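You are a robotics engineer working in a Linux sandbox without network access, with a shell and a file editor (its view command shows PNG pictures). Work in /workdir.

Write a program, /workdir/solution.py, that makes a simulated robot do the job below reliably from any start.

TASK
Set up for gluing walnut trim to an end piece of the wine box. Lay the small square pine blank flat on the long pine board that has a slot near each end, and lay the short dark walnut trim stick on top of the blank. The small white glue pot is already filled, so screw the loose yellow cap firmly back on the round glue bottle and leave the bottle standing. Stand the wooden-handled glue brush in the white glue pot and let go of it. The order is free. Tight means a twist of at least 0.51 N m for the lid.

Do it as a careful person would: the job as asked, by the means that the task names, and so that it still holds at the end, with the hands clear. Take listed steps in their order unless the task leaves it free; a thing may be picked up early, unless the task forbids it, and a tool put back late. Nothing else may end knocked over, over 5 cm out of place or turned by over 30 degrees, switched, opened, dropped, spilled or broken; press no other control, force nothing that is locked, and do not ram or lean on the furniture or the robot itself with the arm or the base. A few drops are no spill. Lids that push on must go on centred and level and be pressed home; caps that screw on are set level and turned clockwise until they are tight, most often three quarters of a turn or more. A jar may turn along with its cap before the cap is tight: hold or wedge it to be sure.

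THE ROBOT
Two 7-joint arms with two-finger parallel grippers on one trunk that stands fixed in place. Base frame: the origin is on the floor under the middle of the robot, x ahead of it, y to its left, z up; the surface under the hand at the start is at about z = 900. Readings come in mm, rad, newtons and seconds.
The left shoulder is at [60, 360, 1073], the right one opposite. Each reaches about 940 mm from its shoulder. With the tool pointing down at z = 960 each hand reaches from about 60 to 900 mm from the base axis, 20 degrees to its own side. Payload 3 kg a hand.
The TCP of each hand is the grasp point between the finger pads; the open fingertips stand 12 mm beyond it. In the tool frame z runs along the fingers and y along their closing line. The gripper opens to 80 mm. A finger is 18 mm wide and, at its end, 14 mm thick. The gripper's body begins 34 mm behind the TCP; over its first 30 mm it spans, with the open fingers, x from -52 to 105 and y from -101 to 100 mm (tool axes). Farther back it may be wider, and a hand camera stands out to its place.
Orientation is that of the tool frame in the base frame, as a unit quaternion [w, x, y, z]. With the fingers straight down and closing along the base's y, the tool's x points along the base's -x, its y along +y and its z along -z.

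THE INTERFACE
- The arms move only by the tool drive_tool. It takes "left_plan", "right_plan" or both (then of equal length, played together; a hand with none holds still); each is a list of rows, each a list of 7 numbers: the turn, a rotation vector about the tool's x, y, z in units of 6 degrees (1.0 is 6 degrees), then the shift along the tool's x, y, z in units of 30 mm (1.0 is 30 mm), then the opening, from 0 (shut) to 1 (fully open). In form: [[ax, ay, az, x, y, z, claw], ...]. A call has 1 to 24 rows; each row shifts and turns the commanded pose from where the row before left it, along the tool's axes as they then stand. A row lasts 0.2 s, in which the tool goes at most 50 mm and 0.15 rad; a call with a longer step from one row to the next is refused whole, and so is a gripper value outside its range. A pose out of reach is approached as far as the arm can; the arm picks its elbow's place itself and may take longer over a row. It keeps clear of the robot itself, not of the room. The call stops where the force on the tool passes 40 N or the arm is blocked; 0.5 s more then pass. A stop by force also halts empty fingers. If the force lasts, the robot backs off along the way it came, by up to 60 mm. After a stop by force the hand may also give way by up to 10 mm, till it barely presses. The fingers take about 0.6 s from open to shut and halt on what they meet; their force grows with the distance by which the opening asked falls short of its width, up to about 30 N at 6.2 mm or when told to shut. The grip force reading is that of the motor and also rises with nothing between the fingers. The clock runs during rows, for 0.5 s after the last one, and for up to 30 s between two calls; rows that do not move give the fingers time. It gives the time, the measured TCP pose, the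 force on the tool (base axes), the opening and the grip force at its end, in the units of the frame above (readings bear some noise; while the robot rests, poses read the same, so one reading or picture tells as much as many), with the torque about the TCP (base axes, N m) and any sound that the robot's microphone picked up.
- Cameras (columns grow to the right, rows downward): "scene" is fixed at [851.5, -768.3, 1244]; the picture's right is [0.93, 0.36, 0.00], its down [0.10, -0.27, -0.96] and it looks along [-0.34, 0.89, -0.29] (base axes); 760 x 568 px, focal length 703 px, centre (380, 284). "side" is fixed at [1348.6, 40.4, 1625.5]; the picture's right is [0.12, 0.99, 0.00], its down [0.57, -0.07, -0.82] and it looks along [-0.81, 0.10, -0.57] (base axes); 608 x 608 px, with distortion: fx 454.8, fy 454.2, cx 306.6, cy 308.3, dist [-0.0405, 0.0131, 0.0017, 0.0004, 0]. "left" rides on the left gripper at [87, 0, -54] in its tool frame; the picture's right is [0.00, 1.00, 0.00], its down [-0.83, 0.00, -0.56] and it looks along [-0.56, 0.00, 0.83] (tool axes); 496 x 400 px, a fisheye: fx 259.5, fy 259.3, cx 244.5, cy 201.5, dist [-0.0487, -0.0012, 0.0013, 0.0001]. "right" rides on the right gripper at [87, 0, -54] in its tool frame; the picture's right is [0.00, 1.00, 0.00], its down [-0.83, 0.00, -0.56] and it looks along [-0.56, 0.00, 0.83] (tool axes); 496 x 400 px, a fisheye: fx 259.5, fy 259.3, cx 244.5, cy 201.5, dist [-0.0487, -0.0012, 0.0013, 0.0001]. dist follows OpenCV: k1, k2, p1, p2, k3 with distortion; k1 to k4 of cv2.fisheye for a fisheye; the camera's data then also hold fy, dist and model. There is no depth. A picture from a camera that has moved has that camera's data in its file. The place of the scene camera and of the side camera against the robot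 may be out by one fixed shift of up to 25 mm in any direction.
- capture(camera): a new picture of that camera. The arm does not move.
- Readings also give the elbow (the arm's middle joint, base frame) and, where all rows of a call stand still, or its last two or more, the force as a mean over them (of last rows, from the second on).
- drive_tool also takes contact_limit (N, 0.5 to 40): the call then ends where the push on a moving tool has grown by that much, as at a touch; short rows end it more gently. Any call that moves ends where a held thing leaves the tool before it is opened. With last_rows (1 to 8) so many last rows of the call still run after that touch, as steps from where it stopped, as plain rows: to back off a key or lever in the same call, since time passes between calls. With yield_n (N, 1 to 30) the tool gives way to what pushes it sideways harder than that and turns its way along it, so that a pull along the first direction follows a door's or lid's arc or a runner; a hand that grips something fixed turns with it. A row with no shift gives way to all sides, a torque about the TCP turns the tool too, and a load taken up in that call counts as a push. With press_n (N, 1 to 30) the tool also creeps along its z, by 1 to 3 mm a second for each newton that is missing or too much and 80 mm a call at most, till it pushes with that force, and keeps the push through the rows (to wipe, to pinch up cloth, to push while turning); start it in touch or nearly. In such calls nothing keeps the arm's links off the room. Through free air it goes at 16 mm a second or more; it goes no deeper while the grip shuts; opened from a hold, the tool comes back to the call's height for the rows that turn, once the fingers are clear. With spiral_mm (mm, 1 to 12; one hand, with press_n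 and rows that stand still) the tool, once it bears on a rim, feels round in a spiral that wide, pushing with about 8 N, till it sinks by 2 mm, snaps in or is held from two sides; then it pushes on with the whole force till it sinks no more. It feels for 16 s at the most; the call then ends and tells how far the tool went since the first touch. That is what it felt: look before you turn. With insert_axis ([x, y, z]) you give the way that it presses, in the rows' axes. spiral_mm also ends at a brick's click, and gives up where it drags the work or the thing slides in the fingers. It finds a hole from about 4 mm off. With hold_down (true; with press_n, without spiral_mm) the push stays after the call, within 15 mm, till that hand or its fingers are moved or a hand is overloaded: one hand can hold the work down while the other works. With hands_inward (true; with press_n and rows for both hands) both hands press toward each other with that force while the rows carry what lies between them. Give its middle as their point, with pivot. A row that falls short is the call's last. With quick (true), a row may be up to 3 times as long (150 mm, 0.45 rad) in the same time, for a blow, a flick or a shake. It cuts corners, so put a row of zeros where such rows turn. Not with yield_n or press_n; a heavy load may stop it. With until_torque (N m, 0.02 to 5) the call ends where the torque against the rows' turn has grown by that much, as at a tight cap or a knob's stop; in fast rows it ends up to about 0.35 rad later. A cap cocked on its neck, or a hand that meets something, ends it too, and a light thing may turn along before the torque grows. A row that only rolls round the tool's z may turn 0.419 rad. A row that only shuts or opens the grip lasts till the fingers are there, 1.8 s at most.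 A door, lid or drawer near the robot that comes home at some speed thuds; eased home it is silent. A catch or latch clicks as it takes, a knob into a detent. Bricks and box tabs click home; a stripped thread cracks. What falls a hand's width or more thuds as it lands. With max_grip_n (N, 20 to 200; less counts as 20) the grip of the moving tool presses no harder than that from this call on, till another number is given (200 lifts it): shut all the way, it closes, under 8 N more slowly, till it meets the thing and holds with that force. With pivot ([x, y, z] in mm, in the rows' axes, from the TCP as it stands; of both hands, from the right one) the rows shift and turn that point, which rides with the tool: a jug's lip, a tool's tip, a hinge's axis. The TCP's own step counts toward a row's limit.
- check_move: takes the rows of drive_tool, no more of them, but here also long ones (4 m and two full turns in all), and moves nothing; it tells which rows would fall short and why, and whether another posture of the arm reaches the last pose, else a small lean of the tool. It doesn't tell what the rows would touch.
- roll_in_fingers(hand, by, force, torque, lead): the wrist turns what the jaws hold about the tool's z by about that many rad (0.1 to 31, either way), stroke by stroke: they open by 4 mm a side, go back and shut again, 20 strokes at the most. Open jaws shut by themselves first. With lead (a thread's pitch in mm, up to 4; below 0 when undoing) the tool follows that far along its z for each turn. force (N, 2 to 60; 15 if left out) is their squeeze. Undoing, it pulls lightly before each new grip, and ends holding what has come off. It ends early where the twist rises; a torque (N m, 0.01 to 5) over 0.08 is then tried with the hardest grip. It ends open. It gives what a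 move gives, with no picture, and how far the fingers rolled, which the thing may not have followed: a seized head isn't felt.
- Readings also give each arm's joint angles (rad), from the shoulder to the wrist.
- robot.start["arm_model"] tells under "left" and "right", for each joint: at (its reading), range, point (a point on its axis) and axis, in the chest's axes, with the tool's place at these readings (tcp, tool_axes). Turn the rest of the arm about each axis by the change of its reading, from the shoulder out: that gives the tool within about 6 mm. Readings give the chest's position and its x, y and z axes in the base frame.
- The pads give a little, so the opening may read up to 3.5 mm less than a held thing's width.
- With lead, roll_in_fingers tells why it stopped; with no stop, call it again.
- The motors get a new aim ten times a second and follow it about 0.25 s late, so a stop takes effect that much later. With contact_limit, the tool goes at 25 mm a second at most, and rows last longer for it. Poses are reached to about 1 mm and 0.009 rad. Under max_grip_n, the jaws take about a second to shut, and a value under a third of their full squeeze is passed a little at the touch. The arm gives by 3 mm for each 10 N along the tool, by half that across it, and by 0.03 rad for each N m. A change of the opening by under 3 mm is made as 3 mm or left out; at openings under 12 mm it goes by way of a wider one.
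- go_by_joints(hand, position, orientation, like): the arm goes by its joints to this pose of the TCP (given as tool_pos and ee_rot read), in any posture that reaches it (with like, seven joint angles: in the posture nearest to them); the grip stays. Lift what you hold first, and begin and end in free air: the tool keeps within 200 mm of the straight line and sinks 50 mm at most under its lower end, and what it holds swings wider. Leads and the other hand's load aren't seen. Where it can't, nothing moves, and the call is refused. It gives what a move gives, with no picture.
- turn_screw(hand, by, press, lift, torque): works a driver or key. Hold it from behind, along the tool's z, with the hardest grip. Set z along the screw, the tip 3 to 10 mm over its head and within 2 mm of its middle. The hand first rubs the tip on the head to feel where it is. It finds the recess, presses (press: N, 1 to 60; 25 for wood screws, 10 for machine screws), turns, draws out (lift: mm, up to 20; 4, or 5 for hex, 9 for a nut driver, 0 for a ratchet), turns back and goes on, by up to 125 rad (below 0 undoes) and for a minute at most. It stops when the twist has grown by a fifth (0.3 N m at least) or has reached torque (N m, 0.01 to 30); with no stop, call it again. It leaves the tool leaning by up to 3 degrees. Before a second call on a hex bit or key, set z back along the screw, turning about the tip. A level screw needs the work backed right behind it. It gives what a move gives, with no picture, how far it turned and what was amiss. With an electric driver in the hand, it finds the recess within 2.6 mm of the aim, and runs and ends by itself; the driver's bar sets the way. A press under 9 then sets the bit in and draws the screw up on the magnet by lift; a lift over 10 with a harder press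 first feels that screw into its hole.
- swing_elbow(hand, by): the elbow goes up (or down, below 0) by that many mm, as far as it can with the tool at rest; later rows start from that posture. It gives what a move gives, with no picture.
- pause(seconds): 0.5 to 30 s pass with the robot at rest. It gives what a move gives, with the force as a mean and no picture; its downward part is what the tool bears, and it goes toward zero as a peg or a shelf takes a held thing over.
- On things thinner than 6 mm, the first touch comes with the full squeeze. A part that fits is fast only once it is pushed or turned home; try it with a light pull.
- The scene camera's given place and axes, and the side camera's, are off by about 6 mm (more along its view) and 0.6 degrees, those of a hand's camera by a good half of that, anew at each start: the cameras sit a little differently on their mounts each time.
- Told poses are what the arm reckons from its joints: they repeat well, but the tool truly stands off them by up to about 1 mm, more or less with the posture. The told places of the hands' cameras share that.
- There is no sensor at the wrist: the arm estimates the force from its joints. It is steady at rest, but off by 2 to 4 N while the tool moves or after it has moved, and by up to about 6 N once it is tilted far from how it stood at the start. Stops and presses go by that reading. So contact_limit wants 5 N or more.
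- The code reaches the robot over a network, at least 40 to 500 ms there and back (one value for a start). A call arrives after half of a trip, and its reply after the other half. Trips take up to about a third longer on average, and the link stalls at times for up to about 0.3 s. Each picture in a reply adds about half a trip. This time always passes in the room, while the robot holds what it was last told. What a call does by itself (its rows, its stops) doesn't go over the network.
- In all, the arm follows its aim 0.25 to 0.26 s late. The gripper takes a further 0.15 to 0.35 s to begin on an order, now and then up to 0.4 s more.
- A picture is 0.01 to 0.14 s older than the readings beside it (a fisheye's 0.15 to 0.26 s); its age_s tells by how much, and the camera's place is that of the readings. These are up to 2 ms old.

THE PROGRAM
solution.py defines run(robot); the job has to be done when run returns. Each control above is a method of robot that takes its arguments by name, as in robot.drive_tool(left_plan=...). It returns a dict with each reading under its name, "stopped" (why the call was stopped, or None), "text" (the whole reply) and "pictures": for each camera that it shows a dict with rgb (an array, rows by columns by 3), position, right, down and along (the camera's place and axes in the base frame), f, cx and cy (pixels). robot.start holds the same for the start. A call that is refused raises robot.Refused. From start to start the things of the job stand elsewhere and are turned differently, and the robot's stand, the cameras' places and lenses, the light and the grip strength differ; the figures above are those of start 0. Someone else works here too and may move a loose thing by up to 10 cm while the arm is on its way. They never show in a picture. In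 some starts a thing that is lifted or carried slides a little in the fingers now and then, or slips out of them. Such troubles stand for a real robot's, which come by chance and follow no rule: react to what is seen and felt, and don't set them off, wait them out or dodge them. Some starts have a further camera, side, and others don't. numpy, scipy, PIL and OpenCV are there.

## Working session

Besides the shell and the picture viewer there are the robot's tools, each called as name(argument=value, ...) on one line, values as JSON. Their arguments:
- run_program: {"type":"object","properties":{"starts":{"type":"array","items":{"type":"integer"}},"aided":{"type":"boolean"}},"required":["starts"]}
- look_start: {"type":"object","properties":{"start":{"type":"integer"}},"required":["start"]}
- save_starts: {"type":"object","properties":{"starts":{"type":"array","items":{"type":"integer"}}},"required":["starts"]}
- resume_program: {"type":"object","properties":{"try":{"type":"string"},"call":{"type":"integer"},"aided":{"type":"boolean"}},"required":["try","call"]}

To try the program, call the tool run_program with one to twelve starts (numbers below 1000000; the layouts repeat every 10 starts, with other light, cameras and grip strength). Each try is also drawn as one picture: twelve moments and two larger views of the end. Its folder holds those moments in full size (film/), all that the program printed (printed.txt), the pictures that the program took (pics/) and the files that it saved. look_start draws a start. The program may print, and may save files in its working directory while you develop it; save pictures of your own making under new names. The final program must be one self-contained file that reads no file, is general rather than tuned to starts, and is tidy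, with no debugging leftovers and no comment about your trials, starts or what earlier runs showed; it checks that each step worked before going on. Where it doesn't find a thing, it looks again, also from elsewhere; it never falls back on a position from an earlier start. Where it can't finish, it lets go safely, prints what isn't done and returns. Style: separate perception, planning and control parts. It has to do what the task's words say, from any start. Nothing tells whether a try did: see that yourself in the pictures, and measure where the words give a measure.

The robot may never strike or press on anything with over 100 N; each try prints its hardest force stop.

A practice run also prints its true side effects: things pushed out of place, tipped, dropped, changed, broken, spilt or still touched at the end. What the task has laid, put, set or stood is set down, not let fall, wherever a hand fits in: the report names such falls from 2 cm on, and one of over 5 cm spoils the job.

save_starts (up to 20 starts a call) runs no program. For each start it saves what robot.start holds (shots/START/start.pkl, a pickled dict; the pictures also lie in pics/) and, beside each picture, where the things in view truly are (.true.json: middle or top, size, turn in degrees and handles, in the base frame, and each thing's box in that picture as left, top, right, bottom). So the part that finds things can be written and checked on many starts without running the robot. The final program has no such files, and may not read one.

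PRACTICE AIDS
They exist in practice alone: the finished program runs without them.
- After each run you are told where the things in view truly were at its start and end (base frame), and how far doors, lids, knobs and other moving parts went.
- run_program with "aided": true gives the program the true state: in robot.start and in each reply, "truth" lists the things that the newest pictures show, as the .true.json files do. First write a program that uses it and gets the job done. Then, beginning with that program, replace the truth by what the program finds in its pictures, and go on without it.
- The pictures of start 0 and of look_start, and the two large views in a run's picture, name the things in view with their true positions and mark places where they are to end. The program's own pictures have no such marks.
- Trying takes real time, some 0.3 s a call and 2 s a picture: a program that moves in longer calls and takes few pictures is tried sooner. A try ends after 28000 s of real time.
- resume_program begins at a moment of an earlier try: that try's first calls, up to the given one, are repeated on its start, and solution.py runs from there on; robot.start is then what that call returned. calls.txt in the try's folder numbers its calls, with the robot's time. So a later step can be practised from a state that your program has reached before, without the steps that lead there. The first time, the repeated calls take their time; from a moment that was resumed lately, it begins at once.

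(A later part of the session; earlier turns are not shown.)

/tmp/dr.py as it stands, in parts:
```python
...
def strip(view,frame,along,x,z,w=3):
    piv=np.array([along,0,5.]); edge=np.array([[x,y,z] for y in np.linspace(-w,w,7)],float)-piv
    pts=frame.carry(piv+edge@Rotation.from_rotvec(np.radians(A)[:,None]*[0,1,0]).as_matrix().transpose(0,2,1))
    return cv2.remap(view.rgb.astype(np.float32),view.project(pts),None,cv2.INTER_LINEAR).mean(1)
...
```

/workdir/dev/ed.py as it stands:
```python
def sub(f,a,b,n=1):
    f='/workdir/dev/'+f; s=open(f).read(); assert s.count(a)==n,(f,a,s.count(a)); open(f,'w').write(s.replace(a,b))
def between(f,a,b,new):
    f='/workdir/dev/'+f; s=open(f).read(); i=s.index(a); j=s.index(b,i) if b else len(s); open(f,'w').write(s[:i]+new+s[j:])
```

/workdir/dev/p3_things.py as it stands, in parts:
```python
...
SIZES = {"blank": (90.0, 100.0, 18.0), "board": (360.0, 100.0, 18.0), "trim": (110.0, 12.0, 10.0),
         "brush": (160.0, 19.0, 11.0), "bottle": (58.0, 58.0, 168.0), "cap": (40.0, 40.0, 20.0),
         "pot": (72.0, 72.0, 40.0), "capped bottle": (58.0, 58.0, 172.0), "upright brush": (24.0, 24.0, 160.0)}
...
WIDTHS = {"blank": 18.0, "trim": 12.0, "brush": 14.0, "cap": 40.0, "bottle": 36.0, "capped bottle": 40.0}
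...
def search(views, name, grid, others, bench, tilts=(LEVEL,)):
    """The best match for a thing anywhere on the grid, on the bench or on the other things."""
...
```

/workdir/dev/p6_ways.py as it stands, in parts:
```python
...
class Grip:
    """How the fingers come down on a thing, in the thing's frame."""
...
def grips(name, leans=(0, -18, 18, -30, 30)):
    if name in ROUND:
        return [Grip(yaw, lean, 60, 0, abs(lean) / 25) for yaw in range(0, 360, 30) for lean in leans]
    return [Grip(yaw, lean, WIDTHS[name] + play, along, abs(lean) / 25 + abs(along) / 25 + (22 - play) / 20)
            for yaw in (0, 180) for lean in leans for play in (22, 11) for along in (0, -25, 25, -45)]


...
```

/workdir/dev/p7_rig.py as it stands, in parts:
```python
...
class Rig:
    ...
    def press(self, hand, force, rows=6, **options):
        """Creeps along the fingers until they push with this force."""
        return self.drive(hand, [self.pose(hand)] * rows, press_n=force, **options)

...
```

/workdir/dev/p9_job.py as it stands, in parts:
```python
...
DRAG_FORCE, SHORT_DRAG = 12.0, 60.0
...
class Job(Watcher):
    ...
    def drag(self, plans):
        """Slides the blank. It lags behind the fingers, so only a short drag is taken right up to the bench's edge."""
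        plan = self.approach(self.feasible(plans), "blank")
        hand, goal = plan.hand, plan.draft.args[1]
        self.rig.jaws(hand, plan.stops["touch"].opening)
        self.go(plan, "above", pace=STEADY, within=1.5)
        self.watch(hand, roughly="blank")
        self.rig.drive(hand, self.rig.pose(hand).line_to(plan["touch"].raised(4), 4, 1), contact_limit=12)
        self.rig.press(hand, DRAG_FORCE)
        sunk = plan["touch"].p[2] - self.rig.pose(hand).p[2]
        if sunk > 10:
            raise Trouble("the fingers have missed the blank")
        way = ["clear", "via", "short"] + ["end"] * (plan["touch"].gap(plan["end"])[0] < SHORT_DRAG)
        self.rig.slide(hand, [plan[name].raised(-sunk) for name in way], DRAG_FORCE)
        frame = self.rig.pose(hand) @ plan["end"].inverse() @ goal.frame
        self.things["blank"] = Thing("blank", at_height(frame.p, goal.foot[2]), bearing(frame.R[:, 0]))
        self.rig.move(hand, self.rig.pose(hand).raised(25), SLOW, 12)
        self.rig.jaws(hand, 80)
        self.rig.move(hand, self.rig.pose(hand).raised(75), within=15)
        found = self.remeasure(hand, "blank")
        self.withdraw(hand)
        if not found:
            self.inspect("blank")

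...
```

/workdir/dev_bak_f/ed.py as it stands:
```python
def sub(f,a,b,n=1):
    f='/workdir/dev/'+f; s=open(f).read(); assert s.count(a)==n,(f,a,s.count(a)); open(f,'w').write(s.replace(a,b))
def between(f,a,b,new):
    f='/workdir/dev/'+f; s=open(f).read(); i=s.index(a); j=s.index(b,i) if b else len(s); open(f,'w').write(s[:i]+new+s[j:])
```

```bash
cd /workdir; for s in 102 103; do echo "#### $s"; cut -c1-170 runs/045_start$s/log.txt | grep -v "ease\| touch \|twist\|at hover\|at above\|at front\|at away\|CYCLE" | sed -n '/stand_brush/,$p' | head -62; done
```

```text
#### 102
 708.1 == stand_brush [] call 453 pic 72 real 1232
 708.1 == transfer ['brush'] call 453 pic 72 real 1256
 735.0   begin left c0.5 moving  (0, 0, 36.0, 0) 
 739.0   watch pic 73 brush [ 86.1 816.4 900. ] 113 s1.00 err [ 0.1 -0.6] -0
 744.8   at grip p=[ 86.3 816.4 913.3] w=36.5 F=[0.2, -0.3, -3.0]
 746.0   grip brush 13.0 41.1
 748.6    INHAND brush moved [ -2.2 -13.2  15.2] tilt off 0.3 [8.0, 811.0, 905.0] 83.0 0
 748.6    stopped: stopped in row 5 (left hand): the held thing left the tool; the commanded pose is now the measured one
 748.6 !! TROUBLE in go the left hand was stopped: stopped in row 5 (left hand): the held thing left the tool; the commanded pose is now the measured one pic 74 call 468
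 748.6 == let_go [] call 468 pic 75 real 1271
 752.2    truth brush [8.0, 811.0, 905.0] 83.0 0
 758.6 == check [] call 475 pic 75 real 1275
 758.6 == inspect ['pot'] call 475 pic 75 real 1275
 775.7    pot [363.1 894.2 900. ] 0 s0.98 err [ 1.1 -0.8] 0 
 775.7 == inspect ['brush'] call 487 pic 78 real 1284
 797.8    brush [  9.2 810.4 900. ] 83 s1.00 err [ 1.2 -0.6] -0 
 797.8 == stand_brush [] call 503 pic 81 real 1297
 797.8 == transfer ['brush'] call 503 pic 81 real 1318
 825.3   begin left c0.5 moving  (0, 0, 36.0, 0) 
 829.3   watch pic 82 brush [  8.7 811.  900. ] 83 s1.00 err [0.7 0. ] -0
 836.5   at grip p=[  8.9 810.6 913.8] w=35.6 F=[0.1, -1.2, -2.0]
 837.7   grip brush 13.0 40.3
 840.8   at over p=[-74.5 782.6 927.9] w=13.0 F=[1.1, -1.2, -1.4]
 844.5   lowered 1.5 p=[-74.9 783.3 915. ] w=13.0 F=[-0.4, -1.6, 3.6]
 847.5    truth brush [-75.0, 783.0, 905.0] 45.0 0
 854.1 == take_level ['brush'] call 531 pic 85 real 1343
 859.4   begin left c1.9 standing 0 90 45 14 -130
 870.5   at grip p=[-115.   742.9  905.2] w=48.1 F=[0.2, 0.6, -1.9]
 871.9   grip brush 10.5 40.7
 876.7    INHAND brush moved [0.3 0.5 2.6] tilt off 0.0 [-42.0, 816.0, 1024.0] 46.0 65
 876.7   at tipped p=[ -59.5  798.5 1078.3] w=10.5 F=[0.5, -1.6, -1.6]
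 879.7    INHAND brush moved [-0.1  0.3  9. ] tilt off 0.0 [191.0, 738.0, 1024.0] -146.0 90
 880.2    INHAND brush moved [15.   8.3 42.9] tilt off 0.2 [204.0, 730.0, 981.0] 135.0 90
 880.2    stopped: stopped in row 1 (left hand): the held thing left the tool; the commanded pose is now the measured one
 880.2 !! TROUBLE in go the left hand was stopped: stopped in row 1 (left hand): the held thing left the tool; the commanded pose is now the measured one pic 86 call 547
 880.2 == let_go [] call 547 pic 87 real 1361
 881.6    INHAND brush moved [79.4 -0.2 72.2] tilt off 0.0 [260.0, 674.0, 909.0] 135.0 90
 884.6    truth brush [260.0, 674.0, 909.0] 135.0 90
 888.7 == check [] call 554 pic 87 real 1364
 888.7 == inspect ['pot'] call 554 pic 87 real 1364
 906.3    pot [362.9 894.2 900. ] 0 s0.97 err [ 0.9 -0.8] 0 
 906.3 == inspect ['brush'] call 566 pic 90 real 1373
 924.8    brush [259.7 673.5 900. ] 135 s0.91 err [-0.3 -0.5] 0 
 924.8 == stand_brush [] call 580 pic 93 real 1386
 924.8 == transfer ['brush'] call 580 pic 93 real 1424
 956.7   begin left c2.5 moving  (0, 18, 36.0, 0) 
 960.8   watch pic 94 brush [258.1 675.8 900. ] 135 s0.65 err [-1.9  1.8] -0
 967.6   at grip p=[258.  676.1 915.5] w=36.5 F=[0.9, -0.1, -0.4]
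 968.8   grip brush 10.3 40.5
 971.9    INHAND brush moved [ 1.4 -0.3 -0.1] tilt off -89.6 [89.0, 728.0, 922.0] 90.0 90
 974.3   at over p=[-79.2 789.3 930.1] w=10.3 F=[0.6, 0.1, -1.3]
 978.0   lowered 0.3 p=[-79.3 787.7 916. ] w=10.3 F=[0.7, -0.8, 0.9]
 980.7    truth brush [-82.0, 785.0, 908.0] 45.0 90
 986.7 == take_level ['brush'] call 606 pic 97 real 1453
 993.9   begin left c1.9 standing 0 90 45 14 -130
1007.0   at grip p=[-119.6  747.2  905.6] w=47.8 F=[0.7, 1.0, -3.1]
1008.7   grip brush 13.5 41.2
1011.5    INHAND brush moved [-0.7  0.5  0.2] tilt off -60.5 [-74.0, 793.0, 967.0] 46.0 90
1013.6    INHAND brush moved [1.2 1.  0.9] tilt off -25.8 [-47.0, 819.0, 1028.0] 46.0 90
1013.6   at tipped p=[ -63.7  803.  1078.6] w=13.5 F=[-0.3, 0.6, -2.0]
1016.6    INHAND brush moved [-1.1 -0.5  0.4] tilt off -0.2 [186.0, 740.0, 1035.0] 106.0 90
1019.3   at over p=[ 362.1  894.8 1095.8] w=13.5 F=[1.1, 0.1, -2.1]
#### 103
 656.0 == stand_brush [] call 381 pic 55 real 755
 656.0 == transfer ['brush'] call 381 pic 55 real 864
 686.7   begin left c1.3 moving  (0, 0, 36.0, 0) 
 691.2   watch pic 56 brush [707.5 435.5 900. ] 350 s1.00 err [0.5 0.5] 0
 699.1   at grip p=[707.6 435.5 913.1] w=36.0 F=[0.4, -1.0, -1.1]
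 700.4   grip brush 13.0 38.2
 704.0   at over p=[550.7 475.2 928.2] w=13.0 F=[2.0, -1.3, -1.4]
 708.0   lowered 1.0 p=[549.9 474.5 914.5] w=13.0 F=[1.1, -0.2, 2.1]
 710.5    truth brush [550.0, 475.0, 905.0] 0.0 0
 717.1 == take_level ['brush'] call 409 pic 59 real 890
 721.5   begin left c1.6 standing -45 90 30
 729.9    truth brush [602.0, 551.0, 905.0] -6.0 0
 732.9    truth brush [606.0, 555.0, 905.0] -5.0 0
 733.7   at grip p=[494.5 477.8 904.9] w=48.0 F=[-1.1, 0.3, -2.8]
 736.6 !! TROUBLE in grip the fingers closed to 0 mm on the brush pic 60 call 422
 736.6 == let_go [] call 422 pic 61 real 904
 744.1 == check [] call 426 pic 61 real 906
 744.1 == inspect ['pot'] call 426 pic 61 real 906
 761.2    pot [835.8 330.2 900. ] 0 s1.00 err [-0.2 -0.8] 0 
 761.2 == inspect ['brush'] call 437 pic 64 real 915
 780.7    brush [606.2 555.  900. ] 355 s1.00 err [ 0.2 -0. ] -0 
 780.7 == stand_brush [] call 449 pic 67 real 935
 780.7 == transfer ['brush'] call 449 pic 67 real 1029
 813.6   begin left c0.5 moving  (0, 0, 36.0, 0) 
 817.9   watch pic 68 brush [606.1 556.2 900. ] 355 s1.00 err [0.1 1.2] -0
 824.5   at grip p=[605.7 555.8 913.1] w=35.6 F=[0.4, -0.6, 0.3]
 825.9   grip brush 13.0 37.3
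 828.9   at over p=[550.1 595.1 927.8] w=13.0 F=[0.4, -1.4, -1.7]
 833.0   lowered 0.9 p=[551.  595.5 914.4] w=13.0 F=[-0.2, 0.0, 0.8]
 835.7    truth brush [551.0, 595.0, 905.0] 0.0 0
 842.0 == take_level ['brush'] call 476 pic 71 real 1054
 846.2   begin left c1.6 standing -25 90 30
 858.4   at grip p=[493.5 596.3 904.9] w=47.7 F=[-2.5, 2.2, -4.4]
 860.1   grip brush 10.5 37.5
 865.1   at tipped p=[ 573.6  594.6 1079.1] w=10.5 F=[-1.6, 0.0, -1.7]
 867.4    INHAND brush moved [-78.9  98.2  89.5] tilt off 84.3 [609.0, 512.0, 906.0] 11.0 0
 867.4    stopped: stopped in row 8 (left hand): the held thing left the tool; the commanded pose is now the measured one
 867.4 !! TROUBLE in go the left hand was stopped: stopped in row 8 (left hand): the held thing left the tool; the commanded pose is now the measured one pic 72 call 492
 867.4 == let_go [] call 492 pic 73 real 1068
 872.4    truth brush [609.0, 512.0, 905.0] 11.0 0
 877.1 == check [] call 499 pic 73 real 1072
 877.1 == inspect ['pot'] call 499 pic 73 real 1072
 893.9    pot [835.9 330.3 900. ] 0 s1.00 err [-0.1 -0.7] 0 
 893.9 == inspect ['brush'] call 510 pic 76 real 1080
 913.4    brush [610.  512.2 900. ] 11 s1.00 err [1.  0.2] -0 
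 913.4 == stand_brush [] call 522 pic 79 real 1094
 913.4 == transfer ['brush'] call 522 pic 79 real 1155
 948.1   begin left c0.8 moving  (0, 0, 36.0, 0) 
 952.5   watch pic 80 brush [609.2 513.  900. ] 11 s1.00 err [0.2 1. ] 0
 961.2   at grip p=[609.2 513.5 912.9] w=36.0 F=[0.5, -0.4, -1.2]
 962.7   grip brush 13.0 37.7
 965.9   at over p=[550.6 592.6 927.3] w=13.0 F=[0.5, -1.0, 0.1]
 969.9   lowered 0.0 p=[550.5 592.1 913.5] w=13.0 F=[-0.3, -0.9, 0.8]
 972.7    truth brush [550.0, 592.0, 905.0] 0.0 0
 979.5 == take_level ['brush'] call 552 pic 83 real 1180
 984.8   begin left c2.0 standing -25 90 30
 996.2   at grip p=[493.1 593.8 905.3] w=48.0 F=[-3.3, 1.1, -3.4]
 997.8   grip brush 10.5 37.4
1003.0   at tipped p=[ 572.8  593.6 1078.2] w=10.5 F=[-1.3, 0.9, -2.0]
1008.0   at over p=[ 835.3  331.7 1093.4] w=10.5 F=[-0.2, 0.4, -1.0]
1009.1   watch pic 85 pot [836.  329.5 900. ] 0 s1.00 err [ 0.  -1.5] 0
1010.2   at over p=[ 835.8  331.  1095.6] w=10.5 F=[-0.4, 0.0, -1.9]
```

```bash
cd /workdir; cut -c1-190 runs/045_start101/log.txt | grep -v "twist" | sed -n '/== lay_trim/,/== stand_brush/p' | head -50
```

```text
 906.4 == lay_trim [] call 455 pic 63 real 1322
 906.4 == transfer ['trim'] call 455 pic 63 real 1329
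 927.9   begin left c4.8 moving  (180, -18, 23.0, 0) 
 932.1   at hover p=[ 404.8 -389.2  987. ] w=79.8 F=[-0.1, -1.8, 0.8]
 933.4   watch pic 64 trim [ 403.5 -411.4  900. ] 87 s1.00 err [0.5 0.6] 0
 937.6   at above p=[ 404.  -402.1  944. ] w=22.4 F=[-0.2, -1.1, 0.9]
 941.5    truth blank [482.0, -320.0, 927.0] 0.0 0
 941.5    truth board [481.0, -318.0, 909.0] -90.0 0
 943.3    stopped: stopped in row 4 (left hand): the force on the tool passed its limit at 46 N (the readings are from after the stop); the commanded pose is now the mea
 943.3 !! TROUBLE in go the left hand was stopped: stopped in row 4 (left hand): the force on the tool passed its limit at 46 N (the readings are from after the stop); the commanded pose is 
 943.3 == let_go [] call 471 pic 66 real 1350
 950.6 == check [] call 475 pic 66 real 1354
 950.6 == inspect ['board', 'blank'] call 475 pic 66 real 1354
 974.4    board [ 480.7 -317.5  900. ] 90 s0.90 err [-0.3  0.5] 0 
 974.4    blank [ 481.9 -319.4  918. ] 0 s1.00 err [-0.1  0.6] 0 
 974.4 == inspect ['trim'] call 489 pic 69 real 1365
 996.6    trim [ 403.3 -411.4  900. ] 87 s1.00 err [0.3 0.6] -0 
 996.6 == lay_trim [] call 503 pic 72 real 1376
 996.6 == transfer ['trim'] call 503 pic 72 real 1383
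1013.0   begin right c4.2 moving  (0, 0, 23.0, 0) 
1016.9   at hover p=[ 403.5 -411.4  988.4] w=79.8 F=[0.7, -0.9, -0.9]
1018.1   watch pic 73 trim [ 402.8 -408.9  900. ] 87 s0.98 err [-0.2  3.1] 0
1022.7   at above p=[ 403.1 -409.8  943.2] w=23.2 F=[0.2, 0.0, 0.6]
1026.5   at grip p=[ 402.8 -409.1  912.8] w=23.2 F=[1.4, -0.4, -0.4]
1027.7   grip trim 11.0 42.3
1032.1   at over p=[ 481.8 -319.9  963.1] w=11.0 F=[0.0, 0.0, -1.2]
1037.0   lowered 0.0 p=[ 482.1 -319.1  949.5] w=11.0 F=[-0.2, 0.4, 0.6]
1039.9    truth trim [482.0, -322.0, 941.0] 90.0 0
1041.6   at away p=[ 481.9 -318.8  999.5] w=23.2 F=[1.3, 0.2, -0.8]
1046.8 == inspect ['blank', 'trim'] call 529 pic 76 real 1413
1068.6    blank [ 481.9 -320.   918. ] 0 s0.86 err [-0.1  0. ] 0 
1068.6    trim [ 482.2 -321.5  936. ] 90 s1.00 err [0.2 0.5] -0 
1068.6 == stand_brush [] call 543 pic 79 real 1425
```

```bash
cd /workdir; python3 - <<'E'
import re,glob
for f in sorted(glob.glob('runs/04[45]_start*/log.txt')):
    out=[]; on=None
    for l in open(f):
        t=l[:7].strip()
        m=re.search(r'  grip (\w+) (\S+) (\S+)',l)
        if m: on=(m.group(1),float(t)); out.append(f"\n      {m.group(1)[:3]}{float(m.group(2)):.0f}:") if 0 else out.append(f"| {m.group(1)[:3]}{float(m.group(2)):.0f}")
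        elif on and ('lowered' in l or ' touch ' in l or 'press' in l or 'let_go' in l or 'CYCLE' in l): on=None
        elif on and 'INHAND' in l:
            v=[float(x) for x in re.search(r'moved \[(.*?)\]',l).group(1).split()]
            n=sum(x*x for x in v)**.5
            if n>2.2: out.append(f"({float(t)-on[1]:.0f}s {n:.0f})")
        elif on and 'left the tool' in l and 'stopped:' in l and 'TROUBLE' not in l: out.append('OUT')
    print(f[5:-8],' '.join(out))
E
```

```text
044_start90 | bot56 | cap38 | bla18 (8s 4) | tri11 | bru13 (5s 3) | bru10
044_start91 | bot56 | cap39 | bla18 | tri11 | bru13 | bru11
044_start92 | tri11 | bla18 | tri11 | bot33 | bot56 | cap38 | bot38 | bru13 | bru10
044_start93 | bot57 | cap39 | bla18 | tri11 | bru13 | bru10
044_start94 | cap39 | cap39 | cap39 | bot57 | cap39 | cap38 | cap38 | bot57 | bla18 | tri11 | bru13 | bru10
044_start95 | cap39 | cap39 | cap38 | bot57 | cap38 | cap38 | cap38 | cap39 | bot56 | cap38 | bla18 | tri11 | bru13 | bru13 | bru10
044_start96 | cap38 | bot57 | cap39 | bla18 | tri11 | bru13 | bru10
044_start97 | cap39 | cap39 (6s 4) (9s 3) | bot57 | cap38 | cap38 (6s 3) (9s 4) | bot57 | cap39 (7s 249) OUT | bla18 (8s 4) | tri11 | bru13 (6s 3) | bru10 (6s 2) (8s 137) OUT | bru10 (3s 4) (8s 2) | bru14
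044_start98 | cap39 | cap38 | bot57 | cap38 | cap38 | bot57 | cap39 | bla18 | tri11 | bru13 (5s 2) | bru10
044_start99 | bot57 | cap38 | bla18 | tri11 | bru13 | bru10 (7s 131) OUT | bru18 | bru10 | bru13 (9s 3) | bru10
045_start100 | bot56 | cap38 | bla18 | tri11 | bru13 | bru10
045_start101 | bot56 | cap39 | bla18 | tri11 | bru13 | bru10
045_start102 | tri11 | bla18 | tri11 | bot33 | bot56 | cap38 | bot39 | bru13 (3s 20) OUT | bru13 | bru10 (5s 3) (8s 9) (8s 46) OUT | bru10 | bru14
045_start103 | bot57 | cap39 | bla18 (8s 4) (10s 2) | tri11 | bru13 | bru13 | bru10 (7s 155) OUT | bru13 | bru10
045_start104 | cap38 | bot57 | cap39 | bla18 | tri11 | bru13 | bru10
045_start105 | bot57 | cap38 | bla18 (2s 6) (4s 5) | tri11 | bru13 | bru10
045_start106 | cap38 | bot57 | cap39 | bla17 | tri11 | bru13 | bru10
045_start107 | bot57 | cap39 | bla18 | tri11 | bru13 | bru10
045_start108 | bot57 | cap38 | bla18 (6s 4) (9s 3) | tri11 | bru13 | bru11
045_start109 | bot57 | cap38 | bla18 | tri11 | bru13 | bru11
045_start110 | bot56 | cap38 | bla18 (4s 5) | tri11 | bru13 | bru10
045_start111 | bot56 | cap38 | bla18 | tri11 | tri11 | bru13 | bru10
```

```bash
cd /workdir/dev; python3 - <<'E'
from ed import *
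sub('p6_ways.py','''    return [Grip(yaw, lean, WIDTHS[name] + play, along, abs(lean) / 25 + abs(along) / 25 + (22 - play) / 20)
            for yaw in (0, 180) for lean in leans for play in (22, 11) for along in (0, -25, 25, -45)]''',
'''    openings = {WIDTHS[name] + 22: 0.0, SIZES[name][1] + 7: 0.55}
    return [Grip(yaw, lean, opening, along, abs(lean) / 25 + abs(along) / 25 + cost)
            for yaw in (0, 180) for lean in leans for opening, cost in openings.items() for along in (0, -25, 25, -45)]''')
sub('p9_job.py','''        self.rig.press(hand, DRAG_FORCE)
''','''        for force in (DRAG_FORCE / 2, DRAG_FORCE):
            self.rig.press(hand, force)
''')
E
cat p0_base.py p1_view.py
```

```text
"""Sets up for gluing: blank on the board, trim on the blank, cap on the bottle, brush in the pot.

The file has four parts: perception (pictures to places), planning (places to motions),
control (motions to robot calls) and the job (the steps, their checks and retries).
Lengths are in mm, angles in degrees unless they are joint angles.
"""
import heapq
import itertools
from contextlib import contextmanager, suppress
from dataclasses import dataclass, field, replace
from functools import cache, cached_property, partial
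from typing import Callable

import cv2
import numpy as np
from scipy import ndimage, optimize
from scipy.spatial.transform import Rotation

HANDS = ("left", "right")
UP, SIDEWAYS = np.array([0.0, 0.0, 1.0]), np.array([0.0, 1.0, 0.0])
BENCH = 900.0


class Trouble(Exception):
    """A step went otherwise than planned."""


class Impasse(Trouble):
    """No plan works with the things where they are."""


def other(hand):
    return HANDS[1 - HANDS.index(hand)]


def unit(vector):
    return np.asarray(vector, float) / np.linalg.norm(vector)


def heading(degrees):
    return np.array([np.cos(np.radians(degrees)), np.sin(np.radians(degrees)), 0.0])


def bearing(vector):
    return float(np.degrees(np.arctan2(vector[1], vector[0])))


def wrap(degrees, period=360.0):
    return (degrees + period / 2) % period - period / 2


def turn(axis, degrees):
    return Rotation.from_rotvec(unit(axis) * np.radians(degrees)).as_matrix()


def at_height(point, z):
    return np.array([point[0], point[1], z], float)


@dataclass(frozen=True)
class Pose:
    """A place and an orientation, whose axes are the columns of R."""
    p: np.ndarray
    R: np.ndarray

    @staticmethod
    def facing(point, z, x):
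        z = unit(z)
        x = unit(x - z * (x @ z))
        return Pose(np.asarray(point, float), np.column_stack([x, np.cross(z, x), z]))

    @staticmethod
    def down(point, yaw, lean=0.0):
        """Fingers down, the camera looking towards `yaw`; `lean` swings the fingers to the camera's side."""
        return Pose(np.asarray(point, float), Pose.facing(point, -UP, -heading(yaw)).R @ turn([0, 1, 0], lean))

    def __matmul__(self, inner):
        return Pose(self.p + self.R @ inner.p, self.R @ inner.R)

    def inverse(self):
        return Pose(-self.R.T @ self.p, self.R.T)

    def carry(self, points):
        return np.asarray(points, float) @ self.R.T + self.p

    def local(self, points):
        return (np.asarray(points, float) - self.p) @ self.R

    def shifted(self, by):
        return Pose(self.p + by, self.R)

    def raised(self, by):
        return self.shifted(UP * by)

    def backed(self, by):
        return self.shifted(-self.R[:, 2] * by)

    def swung(self, axis, degrees, about=None):
        about = self.p if about is None else about
        rotation = turn(axis, degrees)
        return Pose(about + rotation @ (self.p - about), rotation @ self.R)

    def gap(self, to):
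        """The distance and the angle to another pose."""
        cosine = (np.trace(self.R.T @ to.R) - 1) / 2
        return float(np.linalg.norm(to.p - self.p)), float(np.degrees(np.arccos(np.clip(cosine, -1, 1))))

    def line_to(self, to, step, angle_step):
        """Evenly spaced poses from just after this one up to the other."""
        distance, angle = self.gap(to)
        count = max(1, int(np.ceil(max(distance / step, angle / angle_step))))
        shares = np.arange(1, count + 1) / count
        whole = Rotation.from_matrix(self.R.T @ to.R).as_rotvec()
        turns = Rotation.from_rotvec(shares[:, None] * whole).as_matrix()
        return [Pose(self.p + share * (to.p - self.p), self.R @ part) for share, part in zip(shares, turns)]


# ---------------------------------------------------------------- perception: cameras

CAMERA = Pose.facing([87.0, 0.0, -54.0], [-0.559, 0.0, 0.829], np.array([0.0, 1.0, 0.0]))


def corners(low, high):
    return np.array(list(itertools.product(*zip(low, high))), float)


@dataclass(frozen=True)
class Grid:
    """Level square cells; an array on the grid is indexed [x, y]."""
    origin: np.ndarray
    cell: float
    shape: tuple

    @staticmethod
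    def between(low, high, cell):
        low = np.floor(np.asarray(low[:2]) / cell) * cell
        return Grid(low, cell, tuple(np.ceil((np.asarray(high[:2]) - low) / cell).astype(int) + 1))

    @staticmethod
    def around(point, radius, cell):
        return Grid.between(np.asarray(point[:2]) - radius, np.asarray(point[:2]) + radius, cell)

    def points(self, z):
        xy = np.moveaxis(np.indices(self.shape, np.float32), 0, -1) * self.cell + self.origin.astype(np.float32)
        return np.dstack([xy, np.full(self.shape, z, np.float32)])

    def point(self, index, z=BENCH):
        return at_height(self.origin + np.asarray(index) * self.cell, z)

    def index(self, points):
        return (np.asarray(points)[..., :2] - self.origin) / self.cell

    def read(self, array, points, outside=0.0):
        index = np.moveaxis(self.index(points), -1, 0)
        return ndimage.map_coordinates(array, index, order=0, cval=outside)


LIGHT, PINE, WALNUT, YELLOW, ORANGE, GREY = range(6)
CUE_SCALE = 2048


def ramp(values, start, end):
    return np.clip((values - start) / (end - start), 0, 1)


def colour_cues(rgb, clear):
    """Brightness and the likeness to five colours, all judged against the bench's wood in the same picture."""
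    red, green, blue = np.moveaxis(np.log(cv2.GaussianBlur(rgb, None, 0.6) + 6), -1, 0)
    light, warmth, redness = (red + green) / 2, red - blue, red - green
    wood = clear & (warmth > 0.14) & (warmth < 0.5) & (light > 4.8)
    wood = wood if wood.sum() > 500 else clear
    light, warmth, redness = (plane - np.median(plane[wood]) for plane in (light, warmth, redness))
    return np.array([light,
                     light + 2 * warmth - redness,
                     ramp(-light, 0.15, 0.6) * (0.35 + 0.65 * ramp(redness, -0.01, 0.06)),
                     ramp(warmth - 2.5 * redness, 0.1, 0.45),
                     ramp(warmth, 0.08, 0.33) * ramp(redness, 0.02, 0.08) * ramp(light, -0.7, -0.4),
                     ramp(-warmth, 0.0, 0.4) * ramp(light, -0.8, -0.5)])


class View:
    """One picture of a hand's fisheye camera. `mounts` holds each camera's offset from its told place."""

    def __init__(self, hand, picture, opening, mounts):
        self.hand, self.mounts = hand, mounts
        axes = np.column_stack([picture["right"], picture["down"], picture["along"]])
        self.told = Pose(np.array(picture["position"], float), Rotation.from_matrix(axes).as_matrix())
        self.focal = np.array([picture["f"], picture["fy"]], np.float32)
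        self.middle = np.array([picture["cx"], picture["cy"]], np.float32)
        self.lens = np.array(picture["dist"], float)
        self.rgb = np.ascontiguousarray(picture["rgb"], np.uint8)
        self.clear = self.unhidden(opening)
        self.cues = (colour_cues(self.rgb.astype(np.float32), self.clear > 0) * CUE_SCALE).astype(np.int16)

    @property
    def pose(self):
        return self.told @ self.mounts[self.hand]

    def image_of(self, local):
        radius = np.hypot(local[..., 0], local[..., 1]) + 1e-6
        angle = np.arctan2(radius, local[..., 2])
        bent = angle * np.polyval([*self.lens[::-1], 1.0], np.minimum(angle, 1.5) ** 2)
        return (local[..., :2] * (bent / radius)[..., None] * self.focal + self.middle).astype(np.float32)

    def project(self, points):
        return self.image_of(self.pose.local(points))

    def unhidden(self, opening):
        """The pixels inside the lens's circle that the gripper does not cover."""
        mask = np.zeros(self.rgb.shape[:2], np.uint8)
        cv2.circle(mask, tuple(int(v) for v in self.middle), int(1.02 * self.focal[0]), 1, -1)
        half = opening / 2
        for side in (np.array([1, 1, 1]), np.array([1, -1, 1])):
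            tip = corners([-9, half, -10], [9, half + 16, 12]) * side
            root = corners([-10, half + 8, -36], [12, half + 31, -20]) * side
            for part in (tip, np.vstack([tip[::2], root])):
                cv2.fillConvexPoly(mask, cv2.convexHull(self.image_of(CAMERA.local(part)).astype(np.int32)), 0)
        body = self.image_of(CAMERA.local([[15, y, -34] for y in range(-120, 121, 10)]))
        cv2.fillPoly(mask, [np.vstack([body, [[2000, 2000], [-2000, 2000]]]).astype(np.int32)], 0)
        return cv2.erode(mask, cv2.getStructuringElement(cv2.MORPH_ELLIPSE, (21, 21)))

    def hide(self, points):
        """Leaves out the pixels covered by a body with these outer points."""
        hull = cv2.convexHull(self.project(points).astype(np.int32))
        cv2.fillConvexPoly(self.clear, hull, 0)
        cv2.polylines(self.clear, [hull], True, 0, 12)

    def sample(self, points, cue=None):
        """The colours, or one cue, at these points in space, and whether they are seen."""
        pixels = self.project(points)
        flat = pixels.reshape(-1, pixels.shape[-2], 2)
        image, scale = (self.rgb, 1) if cue is None else (self.cues[cue], CUE_SCALE)
        values = cv2.remap(image, flat, None, cv2.INTER_LINEAR) / np.float32(scale)
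        seen = cv2.remap(self.clear, flat, None, cv2.INTER_NEAREST) > 0
        return values.reshape(pixels.shape[:-1] + values.shape[2:]), seen.reshape(pixels.shape[:-1])


def nearness(view, points):
    """How much a view counts at these points: the more, the nearer and steeper it looks at them."""
    rays = view.pose.p - points
    return (rays[..., 2] * 200 / (rays ** 2).sum(-1)) ** 3


def weighted_mean(sights):
    """Of (values, weights) pairs; NaN where all weights are zero."""
    total = weights = 0.0
    for values, weight in sights:
        total, weights = total + weight * values, weights + weight
    return np.where(weights > 0, total / np.maximum(weights, 1e-12), np.nan)


def blend(views, points, cue):
    """A cue at points in space as the nearer views see it; NaN where none does."""
    def sight(view):
        values, seen = view.sample(points, cue)
        return values, seen * nearness(view, points)

    return weighted_mean(map(sight, views)).astype(np.float32)


def grain(view, grid, fine=2.0, coarse=9.0):
    """The view laid on the bench's plane with only its local pattern left, and where it is seen."""
    rgb, seen = view.sample(grid.points(BENCH))
    weight = seen.astype(np.float32)
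    light = np.log(rgb.mean(2) + 8) * weight

    def blurred(image, width):
        sigma = width / grid.cell
        return cv2.GaussianBlur(image, None, sigma) / (cv2.GaussianBlur(weight, None, sigma) + 1e-4)

    pattern = (blurred(light, fine) - blurred(light, coarse)) * weight
    return pattern / np.sqrt(blurred(pattern ** 2, coarse) + 0.006 ** 2), seen


def shared_marks(first, second, patterns):
    """Pairs of places on the bench's plane at which two views show the same mark."""
    (grid_a, image_a, seen_a), (grid_b, image_b, seen_b) = patterns[first], patterns[second]
    half, slack, pairs = 14, 12, []
    for i, j in itertools.product(*(range(half, n - half, 20) for n in grid_a.shape)):
        k, l = np.round(grid_b.index(grid_a.point((i, j)))).astype(int)
        patch = np.s_[i - half:i + half + 1, j - half:j + half + 1]
        field_ = np.s_[k - half - slack:k + half + slack + 1, l - half - slack:l + half + slack + 1]
        if min(k, l) < half + slack or k + half + slack >= grid_b.shape[0] or l + half + slack >= grid_b.shape[1]:
            continue
        if not (seen_a[patch].all() and seen_b[field_].all()):
            continue
        score = cv2.matchTemplate(image_b[field_], image_a[patch], cv2.TM_CCOEFF_NORMED)
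        m, n = np.unravel_index(score.argmax(), score.shape)
        if score[m, n] < 0.65 or not (0 < m < 2 * slack and 0 < n < 2 * slack):
            continue
        slopes = np.gradient(score[m - 1:m + 2, n - 1:n + 2])
        bend = -np.array([[*(np.diff(score[m - 1:m + 2, n], 2)), np.gradient(slopes[0], axis=1)[1, 1]],
                          [np.gradient(slopes[0], axis=1)[1, 1], *(np.diff(score[m, n - 1:n + 2], 2))]])
        if np.linalg.eigvalsh(bend)[0] > 0.03:
            peak = np.array([m, n]) - slack + np.linalg.solve(bend, [slopes[0][1, 1], slopes[1][1, 1]])
            pairs.append((grid_a.point((i, j)), grid_b.point(np.array([k, l]) + peak)))
    return pairs


def calibrate(views, mounts):
    """Sets each camera's offset on its mount so that all views agree on the bench's grain."""
    patterns = []
    for view in views:
        grid = Grid.around(view.pose.p, 380, 2.0)
        patterns.append((grid, *grain(view, grid)))
    sights = []
    for pair in itertools.combinations(range(len(views)), 2):
        if np.linalg.norm(views[pair[0]].pose.p - views[pair[1]].pose.p) < 520:
            marks = shared_marks(*pair, patterns)
            if marks:
                sights.append([(views[n], views[n].pose.local(places)) for n, places in zip(pair, zip(*marks))])

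    def offsets(numbers):
        return {hand: Pose(part[:3], Rotation.from_rotvec(part[3:] / 500).as_matrix())
                for hand, part in zip(HANDS, numbers.reshape(2, 6))}

    def misfit(numbers):
        trial = offsets(numbers)

        def landing(view, rays):
            pose = view.told @ trial[view.hand]
            rays = rays @ pose.R.T
            return pose.p[:2] + rays[:, :2] * (BENCH - pose.p[2]) / rays[:, 2:]

        return np.concatenate([(landing(*a) - landing(*b)).ravel() for a, b in sights] + [numbers / 5])

    numbers = np.zeros(12)
    for scale in (4.0, 1.5, 0.6):
        numbers = optimize.least_squares(misfit, numbers, loss="cauchy", f_scale=scale).x
    mounts.update(offsets(numbers))
```

```bash
cd /workdir/dev; cat p2_bench.py p4_body.py; cat build.py
```

```text
# ---------------------------------------------------------------- perception: the bench and its clutter

SURVEY_HEIGHT = 1340.0
TALLEST = 1225.0


def plane_warp(grid, eye, z, to_grid, to_eye):
    """The map between the cells in which two eyes, looking at the bench's plane, see a point at height z."""
    near = (eye[2] - z) / (eye[2] - BENCH)
    far = (to_eye[2] - BENCH) / (to_eye[2] - z)
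    start = to_eye[:2] + (eye[:2] + (grid.origin - eye[:2]) * near - to_eye[:2]) * far
    scale, (row, column) = near * far * grid.cell / to_grid.cell, to_grid.index(start)
    return np.array([[scale, 0, column], [0, scale, row]])


def warped(image, warp, grid, border=0.0, flags=cv2.INTER_LINEAR):
    return cv2.warpAffine(image, warp, grid.shape[::-1], flags=flags | cv2.WARP_INVERSE_MAP, borderValue=border)


def surface_heights(views):
    """Plane-sweep stereo: for each view, the greatest height at which each ray may meet a surface (NaN if unsure),
    and whether that height is the only one that fits."""
    eyes = [view.pose.p for view in views]
    grids = [Grid.around(eye, 440, 3.0) for eye in eyes]
    patterns = [grain(view, grid, 2.2, 10.0)[0] for view, grid in zip(views, grids)]
    levels = SURVEY_HEIGHT - 1 / (1 / (SURVEY_HEIGHT - BENCH) + 2.6e-5 * np.arange(-3, 80))
    results = []
    for eye, grid, pattern in zip(eyes, grids, patterns):
        gaps = np.linalg.norm(np.array(eyes) - eye, axis=1)
        partners = [n for n in np.argsort(gaps) if 60 < gaps[n] < 430][:7]
        scores = np.zeros((len(levels), *grid.shape), np.float32)
        for level, z in enumerate(levels):
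            top = [np.zeros(grid.shape, np.float32) for _ in range(3)]
            for n in partners:
                partner = warped(patterns[n], plane_warp(grid, eye, z, grids[n], eyes[n]), grid)
                score = np.minimum(cv2.blur(pattern * partner, (11, 11)), 1.0)
                for rank in range(3):
                    top[rank], score = np.maximum(top[rank], score), np.minimum(top[rank], score)
            scores[level] = sum(top) / 3 + 0.08 * (abs(z - BENCH) < 1)
        best, likeliest = scores.max(0), levels[scores.argmax(0)]
        highest = levels[::-1][(scores[::-1] > 0.75 * best).argmax(0)]
        sure = highest < likeliest + 10
        height = np.where(sure, likeliest, highest).astype(np.float32)
        height[(best < 0.42) | (height < BENCH - 7)] = np.nan
        results.append((eye, grid, height, np.where(sure, height, np.nan).astype(np.float32)))
    return results


@dataclass(frozen=True)
class Bench:
    """`front` lies on the front edge with x inward; `bare` and `heights` tell what stands in each cell,
    and `plain` whether it looks as even as bare wood."""
    front: Pose
    grid: Grid
    bare: np.ndarray
    heights: np.ndarray
    plain: np.ndarray

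    def depth(self, points):
        return (np.asarray(points) - self.front.p) @ self.front.R[:, 0]

    def whole(self, cell):
        top = self.grid.points(BENCH)[self.bare]
        return Grid.between(top.min(0) - 40, top.max(0) + 40, cell)


def front_edge(views, top):
    """The straight side of the bench's top that faces the robot, from points on the top."""
    def support(inward):
        depths = top @ heading(inward)
        nearest = np.percentile(depths, 0.3)
        return (depths < nearest + 25).sum() * (nearest > 0)

    inward = max(range(-120, 121), key=support)
    frame = Pose(at_height(heading(inward) * np.percentile(top @ heading(inward), 0.3), BENCH), turn(UP, inward))
    reach = frame.local(top)
    along = np.arange(*np.percentile(reach[reach[:, 0] < 40, 1], [2, 98]), 8.0)
    across = np.arange(-30.0, 70.0)
    lines = frame.carry(np.dstack([*np.meshgrid(across, along), np.zeros((len(along), len(across)))]))
    found = []
    for view in views:
        rgb, seen = view.sample(lines)
        step = ndimage.gaussian_filter1d(rgb[..., 0] * 2 - rgb[..., 2], 1.5, axis=1, order=1)
        good = seen.all(1) & (np.linalg.norm((lines[:, 0] - view.pose.p)[:, :2], axis=1) < 380)
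        found += zip(along[good], across[step.argmax(1)[good]])
    along, across = np.array(found).T
    line = [0.0, np.median(across)]
    for scale in (5.0, 1.0):
        line = optimize.least_squares(lambda k: np.polyval(k, along) - across, line, loss="cauchy", f_scale=scale).x
    return frame @ Pose(np.array([line[1], 0.0, 0.0]), turn(UP, -np.degrees(np.arctan(line[0]))))


def map_bench(views):
    """Carves away the space that rays pass through on their way to a surface; what is left may be solid."""
    surfaces = surface_heights(views)
    eyes = np.array([eye for eye, *_ in surfaces])
    grid = Grid.between(eyes.min(0) - 400, eyes.max(0) + 400, 5.0)
    levels = np.arange(BENCH + 6, 1140, 6.0)
    passed, met = np.zeros((2, len(levels), *grid.shape), np.uint8)
    for eye, own_grid, *maps in surfaces:
        for level, z in enumerate(levels):
            warp = plane_warp(grid, UP * 1e9, z, own_grid, eye)
            highest, sure = (warped(heights, warp, grid, np.nan, cv2.INTER_NEAREST) for heights in maps)
            passed[level] += highest < z - 2
            met[level] += np.abs(sure - z) < 5
    free = passed >= 2
    heights = np.where(free.any(0), levels[free.argmax(0)] - 6, TALLEST)
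    solid = (met >= 2) & (met > passed)
    heights = np.maximum(heights, (solid * levels[:, None, None]).max(0))
    bare = ndimage.binary_opening((heights == BENCH) & (passed[0] >= 2), iterations=2)
    if not bare.any():
        raise Trouble("the bench is not in sight")
    parts, _ = ndimage.label(bare | ndimage.binary_opening(heights < BENCH + 45, iterations=3))
    bare &= parts == np.bincount(parts[bare]).argmax()
    front = front_edge(views, grid.points(BENCH)[bare])
    plain = ndimage.morphological_gradient(np.nan_to_num(blend(views, grid.points(BENCH), LIGHT), nan=-9), 3) < 0.22
    return Bench(front, grid, bare & (front.local(grid.points(BENCH))[..., 0] > 0), heights, plain)
# ---------------------------------------------------------------- planning: the robot's body

def box_skin(low, high, spacing):
    """Points all over the faces of a box."""
    ticks = [np.linspace(a, b, int(np.ceil((b - a) / spacing)) + 1) for a, b in zip(low, high)]
    points = np.array(list(itertools.product(*ticks)))
    return points[((points == low) | (points == high)).any(1)]


def with_radius(points, radius):
    return np.column_stack([points, np.full(len(points), float(radius))])


PALM = with_radius(np.vstack([
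    box_skin([-20, -100, -50], [20, 100, -34], 22), box_skin([-30, -100, -100], [30, 100, -62], 30),
    box_skin([-52, -20, -82], [-32, 20, -46], 22), box_skin([80, -13, -76], [106, 13, -44], 16),
    box_skin([-22, -88, -150], [22, 88, -120], 45), np.linspace([30, 0, -90], [80, 0, -62], 4)]), 2)
FINGER = np.vstack([box_skin([-9, 0, -8], [9, 14, 12], 10), corners([-10, 8, -30], [10, 26, -20])])
SLACK = 0.15


def hand_balls(opening):
    """The gripper as balls (x, y, z, radius) in the tool frame."""
    finger = FINGER + [0, opening / 2, 0]
    return np.vstack([PALM, with_radius(finger, 0), with_radius(finger * [1, -1, 1], 0)])


def angle_about(axis, start, end):
    """The turn about an axis that brings one direction nearest to another."""
    return np.arctan2(np.cross(start, end) @ axis, (start * end).sum(-1) - (start @ axis) * (end @ axis))


def two_turns(outer, inner, start, end, side):
    """The turns about two crossed axes that bring one direction to another; `side` picks one of the two pairs."""
    kept = (end @ outer)[..., None] * outer + (start @ inner)[..., None] * inner
    spare = (start ** 2).sum(-1) - (kept ** 2).sum(-1)
    middle = kept + (side * np.sqrt(np.where(spare > 0, spare, np.nan)))[..., None] * np.cross(outer, inner)
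    return angle_about(outer, middle, end), angle_about(inner, start, middle)


class Arm:
    """Kinematics of one arm, for many postures at once, and its links as balls."""

    def __init__(self, model, chest):
        self.at = np.array(model["at"])
        self.low, self.high = np.array(model["range"]).T
        self.points = chest.carry(model["point"])
        self.axes = np.array([chest.R @ unit(axis) for axis in model["axis"]])
        self.tool = chest @ Pose(np.array(model["tcp"]), Rotation.from_matrix(np.array(model["tool_axes"]).T).as_matrix())
        self.skews = np.array([np.cross(np.eye(3), axis) for axis in self.axes])
        self.shoulder = self.points[0]
        self.links, self.balls = self.link_balls()

    def link_balls(self):
        shoulder, _, upper, elbow, wrist, _, flange = self.points
        _, pitch, _, bend, twist, flex, _ = self.axes
        fore = twist * np.sign(twist @ (wrist - elbow))
        flex = flex * -np.sign(shoulder[1])
        back = -self.tool.R[:, 2]
        rods = [(0, shoulder - 330 * UP, shoulder - 120 * UP, 78),
                (1, shoulder - 65 * pitch, shoulder + 65 * pitch, 68),
                (2, shoulder, upper, 66),
                (3, elbow - 55 * bend, elbow + 55 * bend, 62),
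                (4, wrist - 370 * fore, wrist - 240 * fore, 62),
                (5, wrist - 220 * fore + 40 * flex, wrist - 130 * fore + 85 * flex, 45),
                (5, wrist - 130 * fore + 85 * flex, wrist + 75 * flex, 50),
                (6, wrist - 10 * flex, wrist + 20 * flex, 54),
                (6, flange + 35 * back, flange + 150 * back, 52)]
        links, balls = [], []
        for link, start, end, radius in rods:
            count = int(np.ceil(np.linalg.norm(end - start) / 45)) + 1
            links += [link] * count
            balls.append(with_radius(np.linspace(start, end, count), radius))
        return np.array(links), np.vstack(balls)

    def spin(self, joint, angles):
        skew, angles = self.skews[joint], angles[:, None, None]
        return np.eye(3) + np.sin(angles) * skew + (1 - np.cos(angles)) * (skew @ skew)

    def frames(self, postures):
        """How each link has turned and shifted since the model's posture."""
        turns = np.tile(np.eye(3), (len(postures), 8, 1, 1))
        shifts = np.zeros((len(postures), 8, 3))
        for i, point in enumerate(self.points):
            turns[:, i + 1] = turns[:, i] @ self.spin(i, postures[:, i] - self.at[i])
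            shifts[:, i + 1] = shifts[:, i] + (turns[:, i] - turns[:, i + 1]) @ point
        return turns, shifts

    def tools(self, turns, shifts):
        return turns[:, 7] @ self.tool.p + shifts[:, 7], turns[:, 7] @ self.tool.R

    def pose(self, posture):
        p, R = self.tools(*self.frames(posture[None]))
        return Pose(p[0], R[0])

    def link_centres(self, turns, shifts):
        return np.einsum("nkij,kj->nki", turns[:, self.links], self.balls[:, :3]) + shifts[:, self.links]

    def slack(self, postures):
        """How far the joints are from their stops."""
        return np.minimum(postures - self.low, self.high - postures).min(-1)

    def postures(self, pose):
        """Postures that give a pose, in closed form, for settings of the last joint all over its range."""
        shoulder, _, _, elbow, wrist, _, flange = self.points
        settings = np.arange(self.low[6], self.high[6], 0.1) - self.at[6]
        roll, wrist_side, shoulder_side = np.array(list(itertools.product(settings, (1, -1), (1, -1)))).T
        whole = pose @ self.tool.inverse()
        sixth = whole.R @ self.spin(6, -roll)
        reach = whole.carry(flange) + sixth @ (wrist - flange) - shoulder
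        fore, upper = wrist - elbow, shoulder - elbow
        cosine = (fore @ fore + upper @ upper - (reach ** 2).sum(1)) / (2 * np.linalg.norm(fore) * np.linalg.norm(upper))
        folded = angle_about(self.axes[3], fore, upper)
        bend = folded - np.sign(folded) * np.arccos(np.where(np.abs(cosine) < 1, cosine, np.nan))
        twist, flex = two_turns(*self.axes[4:6], -np.einsum("nji,nj->ni", sixth, reach), self.spin(3, -bend) @ upper - fore, wrist_side)
        third = sixth @ self.spin(5, -flex) @ self.spin(4, -twist) @ self.spin(3, -bend)
        slew, lift = two_turns(*self.axes[:2], self.axes[2], third @ self.axes[2], shoulder_side)
        swivel = angle_about(self.axes[2], self.axes[3], self.spin(1, -lift) @ self.spin(0, -slew) @ third @ self.axes[3])
        middle = (self.low + self.high) / 2
        postures = middle + wrap(self.at + np.column_stack([slew, lift, swivel, bend, twist, flex, roll]) - middle, 2 * np.pi)
        return postures[self.slack(postures) > SLACK]

    def solve(self, places, axes, postures, rounds):
        """Follows the tool to nearby poses with the least joint motion, as the robot does; also gives the error left."""
        for left in range(rounds, -1, -1):
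            turns, shifts = self.frames(postures)
            p, R = self.tools(turns, shifts)
            twist = np.cross(R, axes, axis=1).sum(2) / 2
            error = np.hstack([(places - p) / 300, twist])
            if not left:
                return postures, 300 * np.linalg.norm(error, axis=1)
            spins = np.einsum("nkij,kj->nki", turns[:, :7], self.axes)
            levers = p[:, None] - np.einsum("nkij,kj->nki", turns[:, :7], self.points) - shifts[:, :7]
            jacobian = np.concatenate([np.cross(spins, levers) / 300, spins], 2)
            normal = jacobian.transpose(0, 2, 1) @ jacobian + 0.002 * np.eye(6)
            step = (jacobian @ np.linalg.solve(normal, error[..., None]))[..., 0]
            step *= np.minimum(1, 0.4 / (np.abs(step).max(1, keepdims=True) + 1e-9))
            postures = np.clip(postures + step, self.low + 0.04, self.high - 0.04)


STAND = with_radius(np.linspace([-190, 0, 760], [-190, 0, 1600], 21), 45)
import sys,glob,os
os.chdir(os.path.dirname(os.path.abspath(__file__)))
def source(extra=()):
    return '\n\n'.join(open(f).read().strip('\n')+'\n' for f in sorted(glob.glob('p[0-9]*.py'))+list(extra))
if __name__=='__main__':
    open('../solution.py','w').write(source(sys.argv[1:]))
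```

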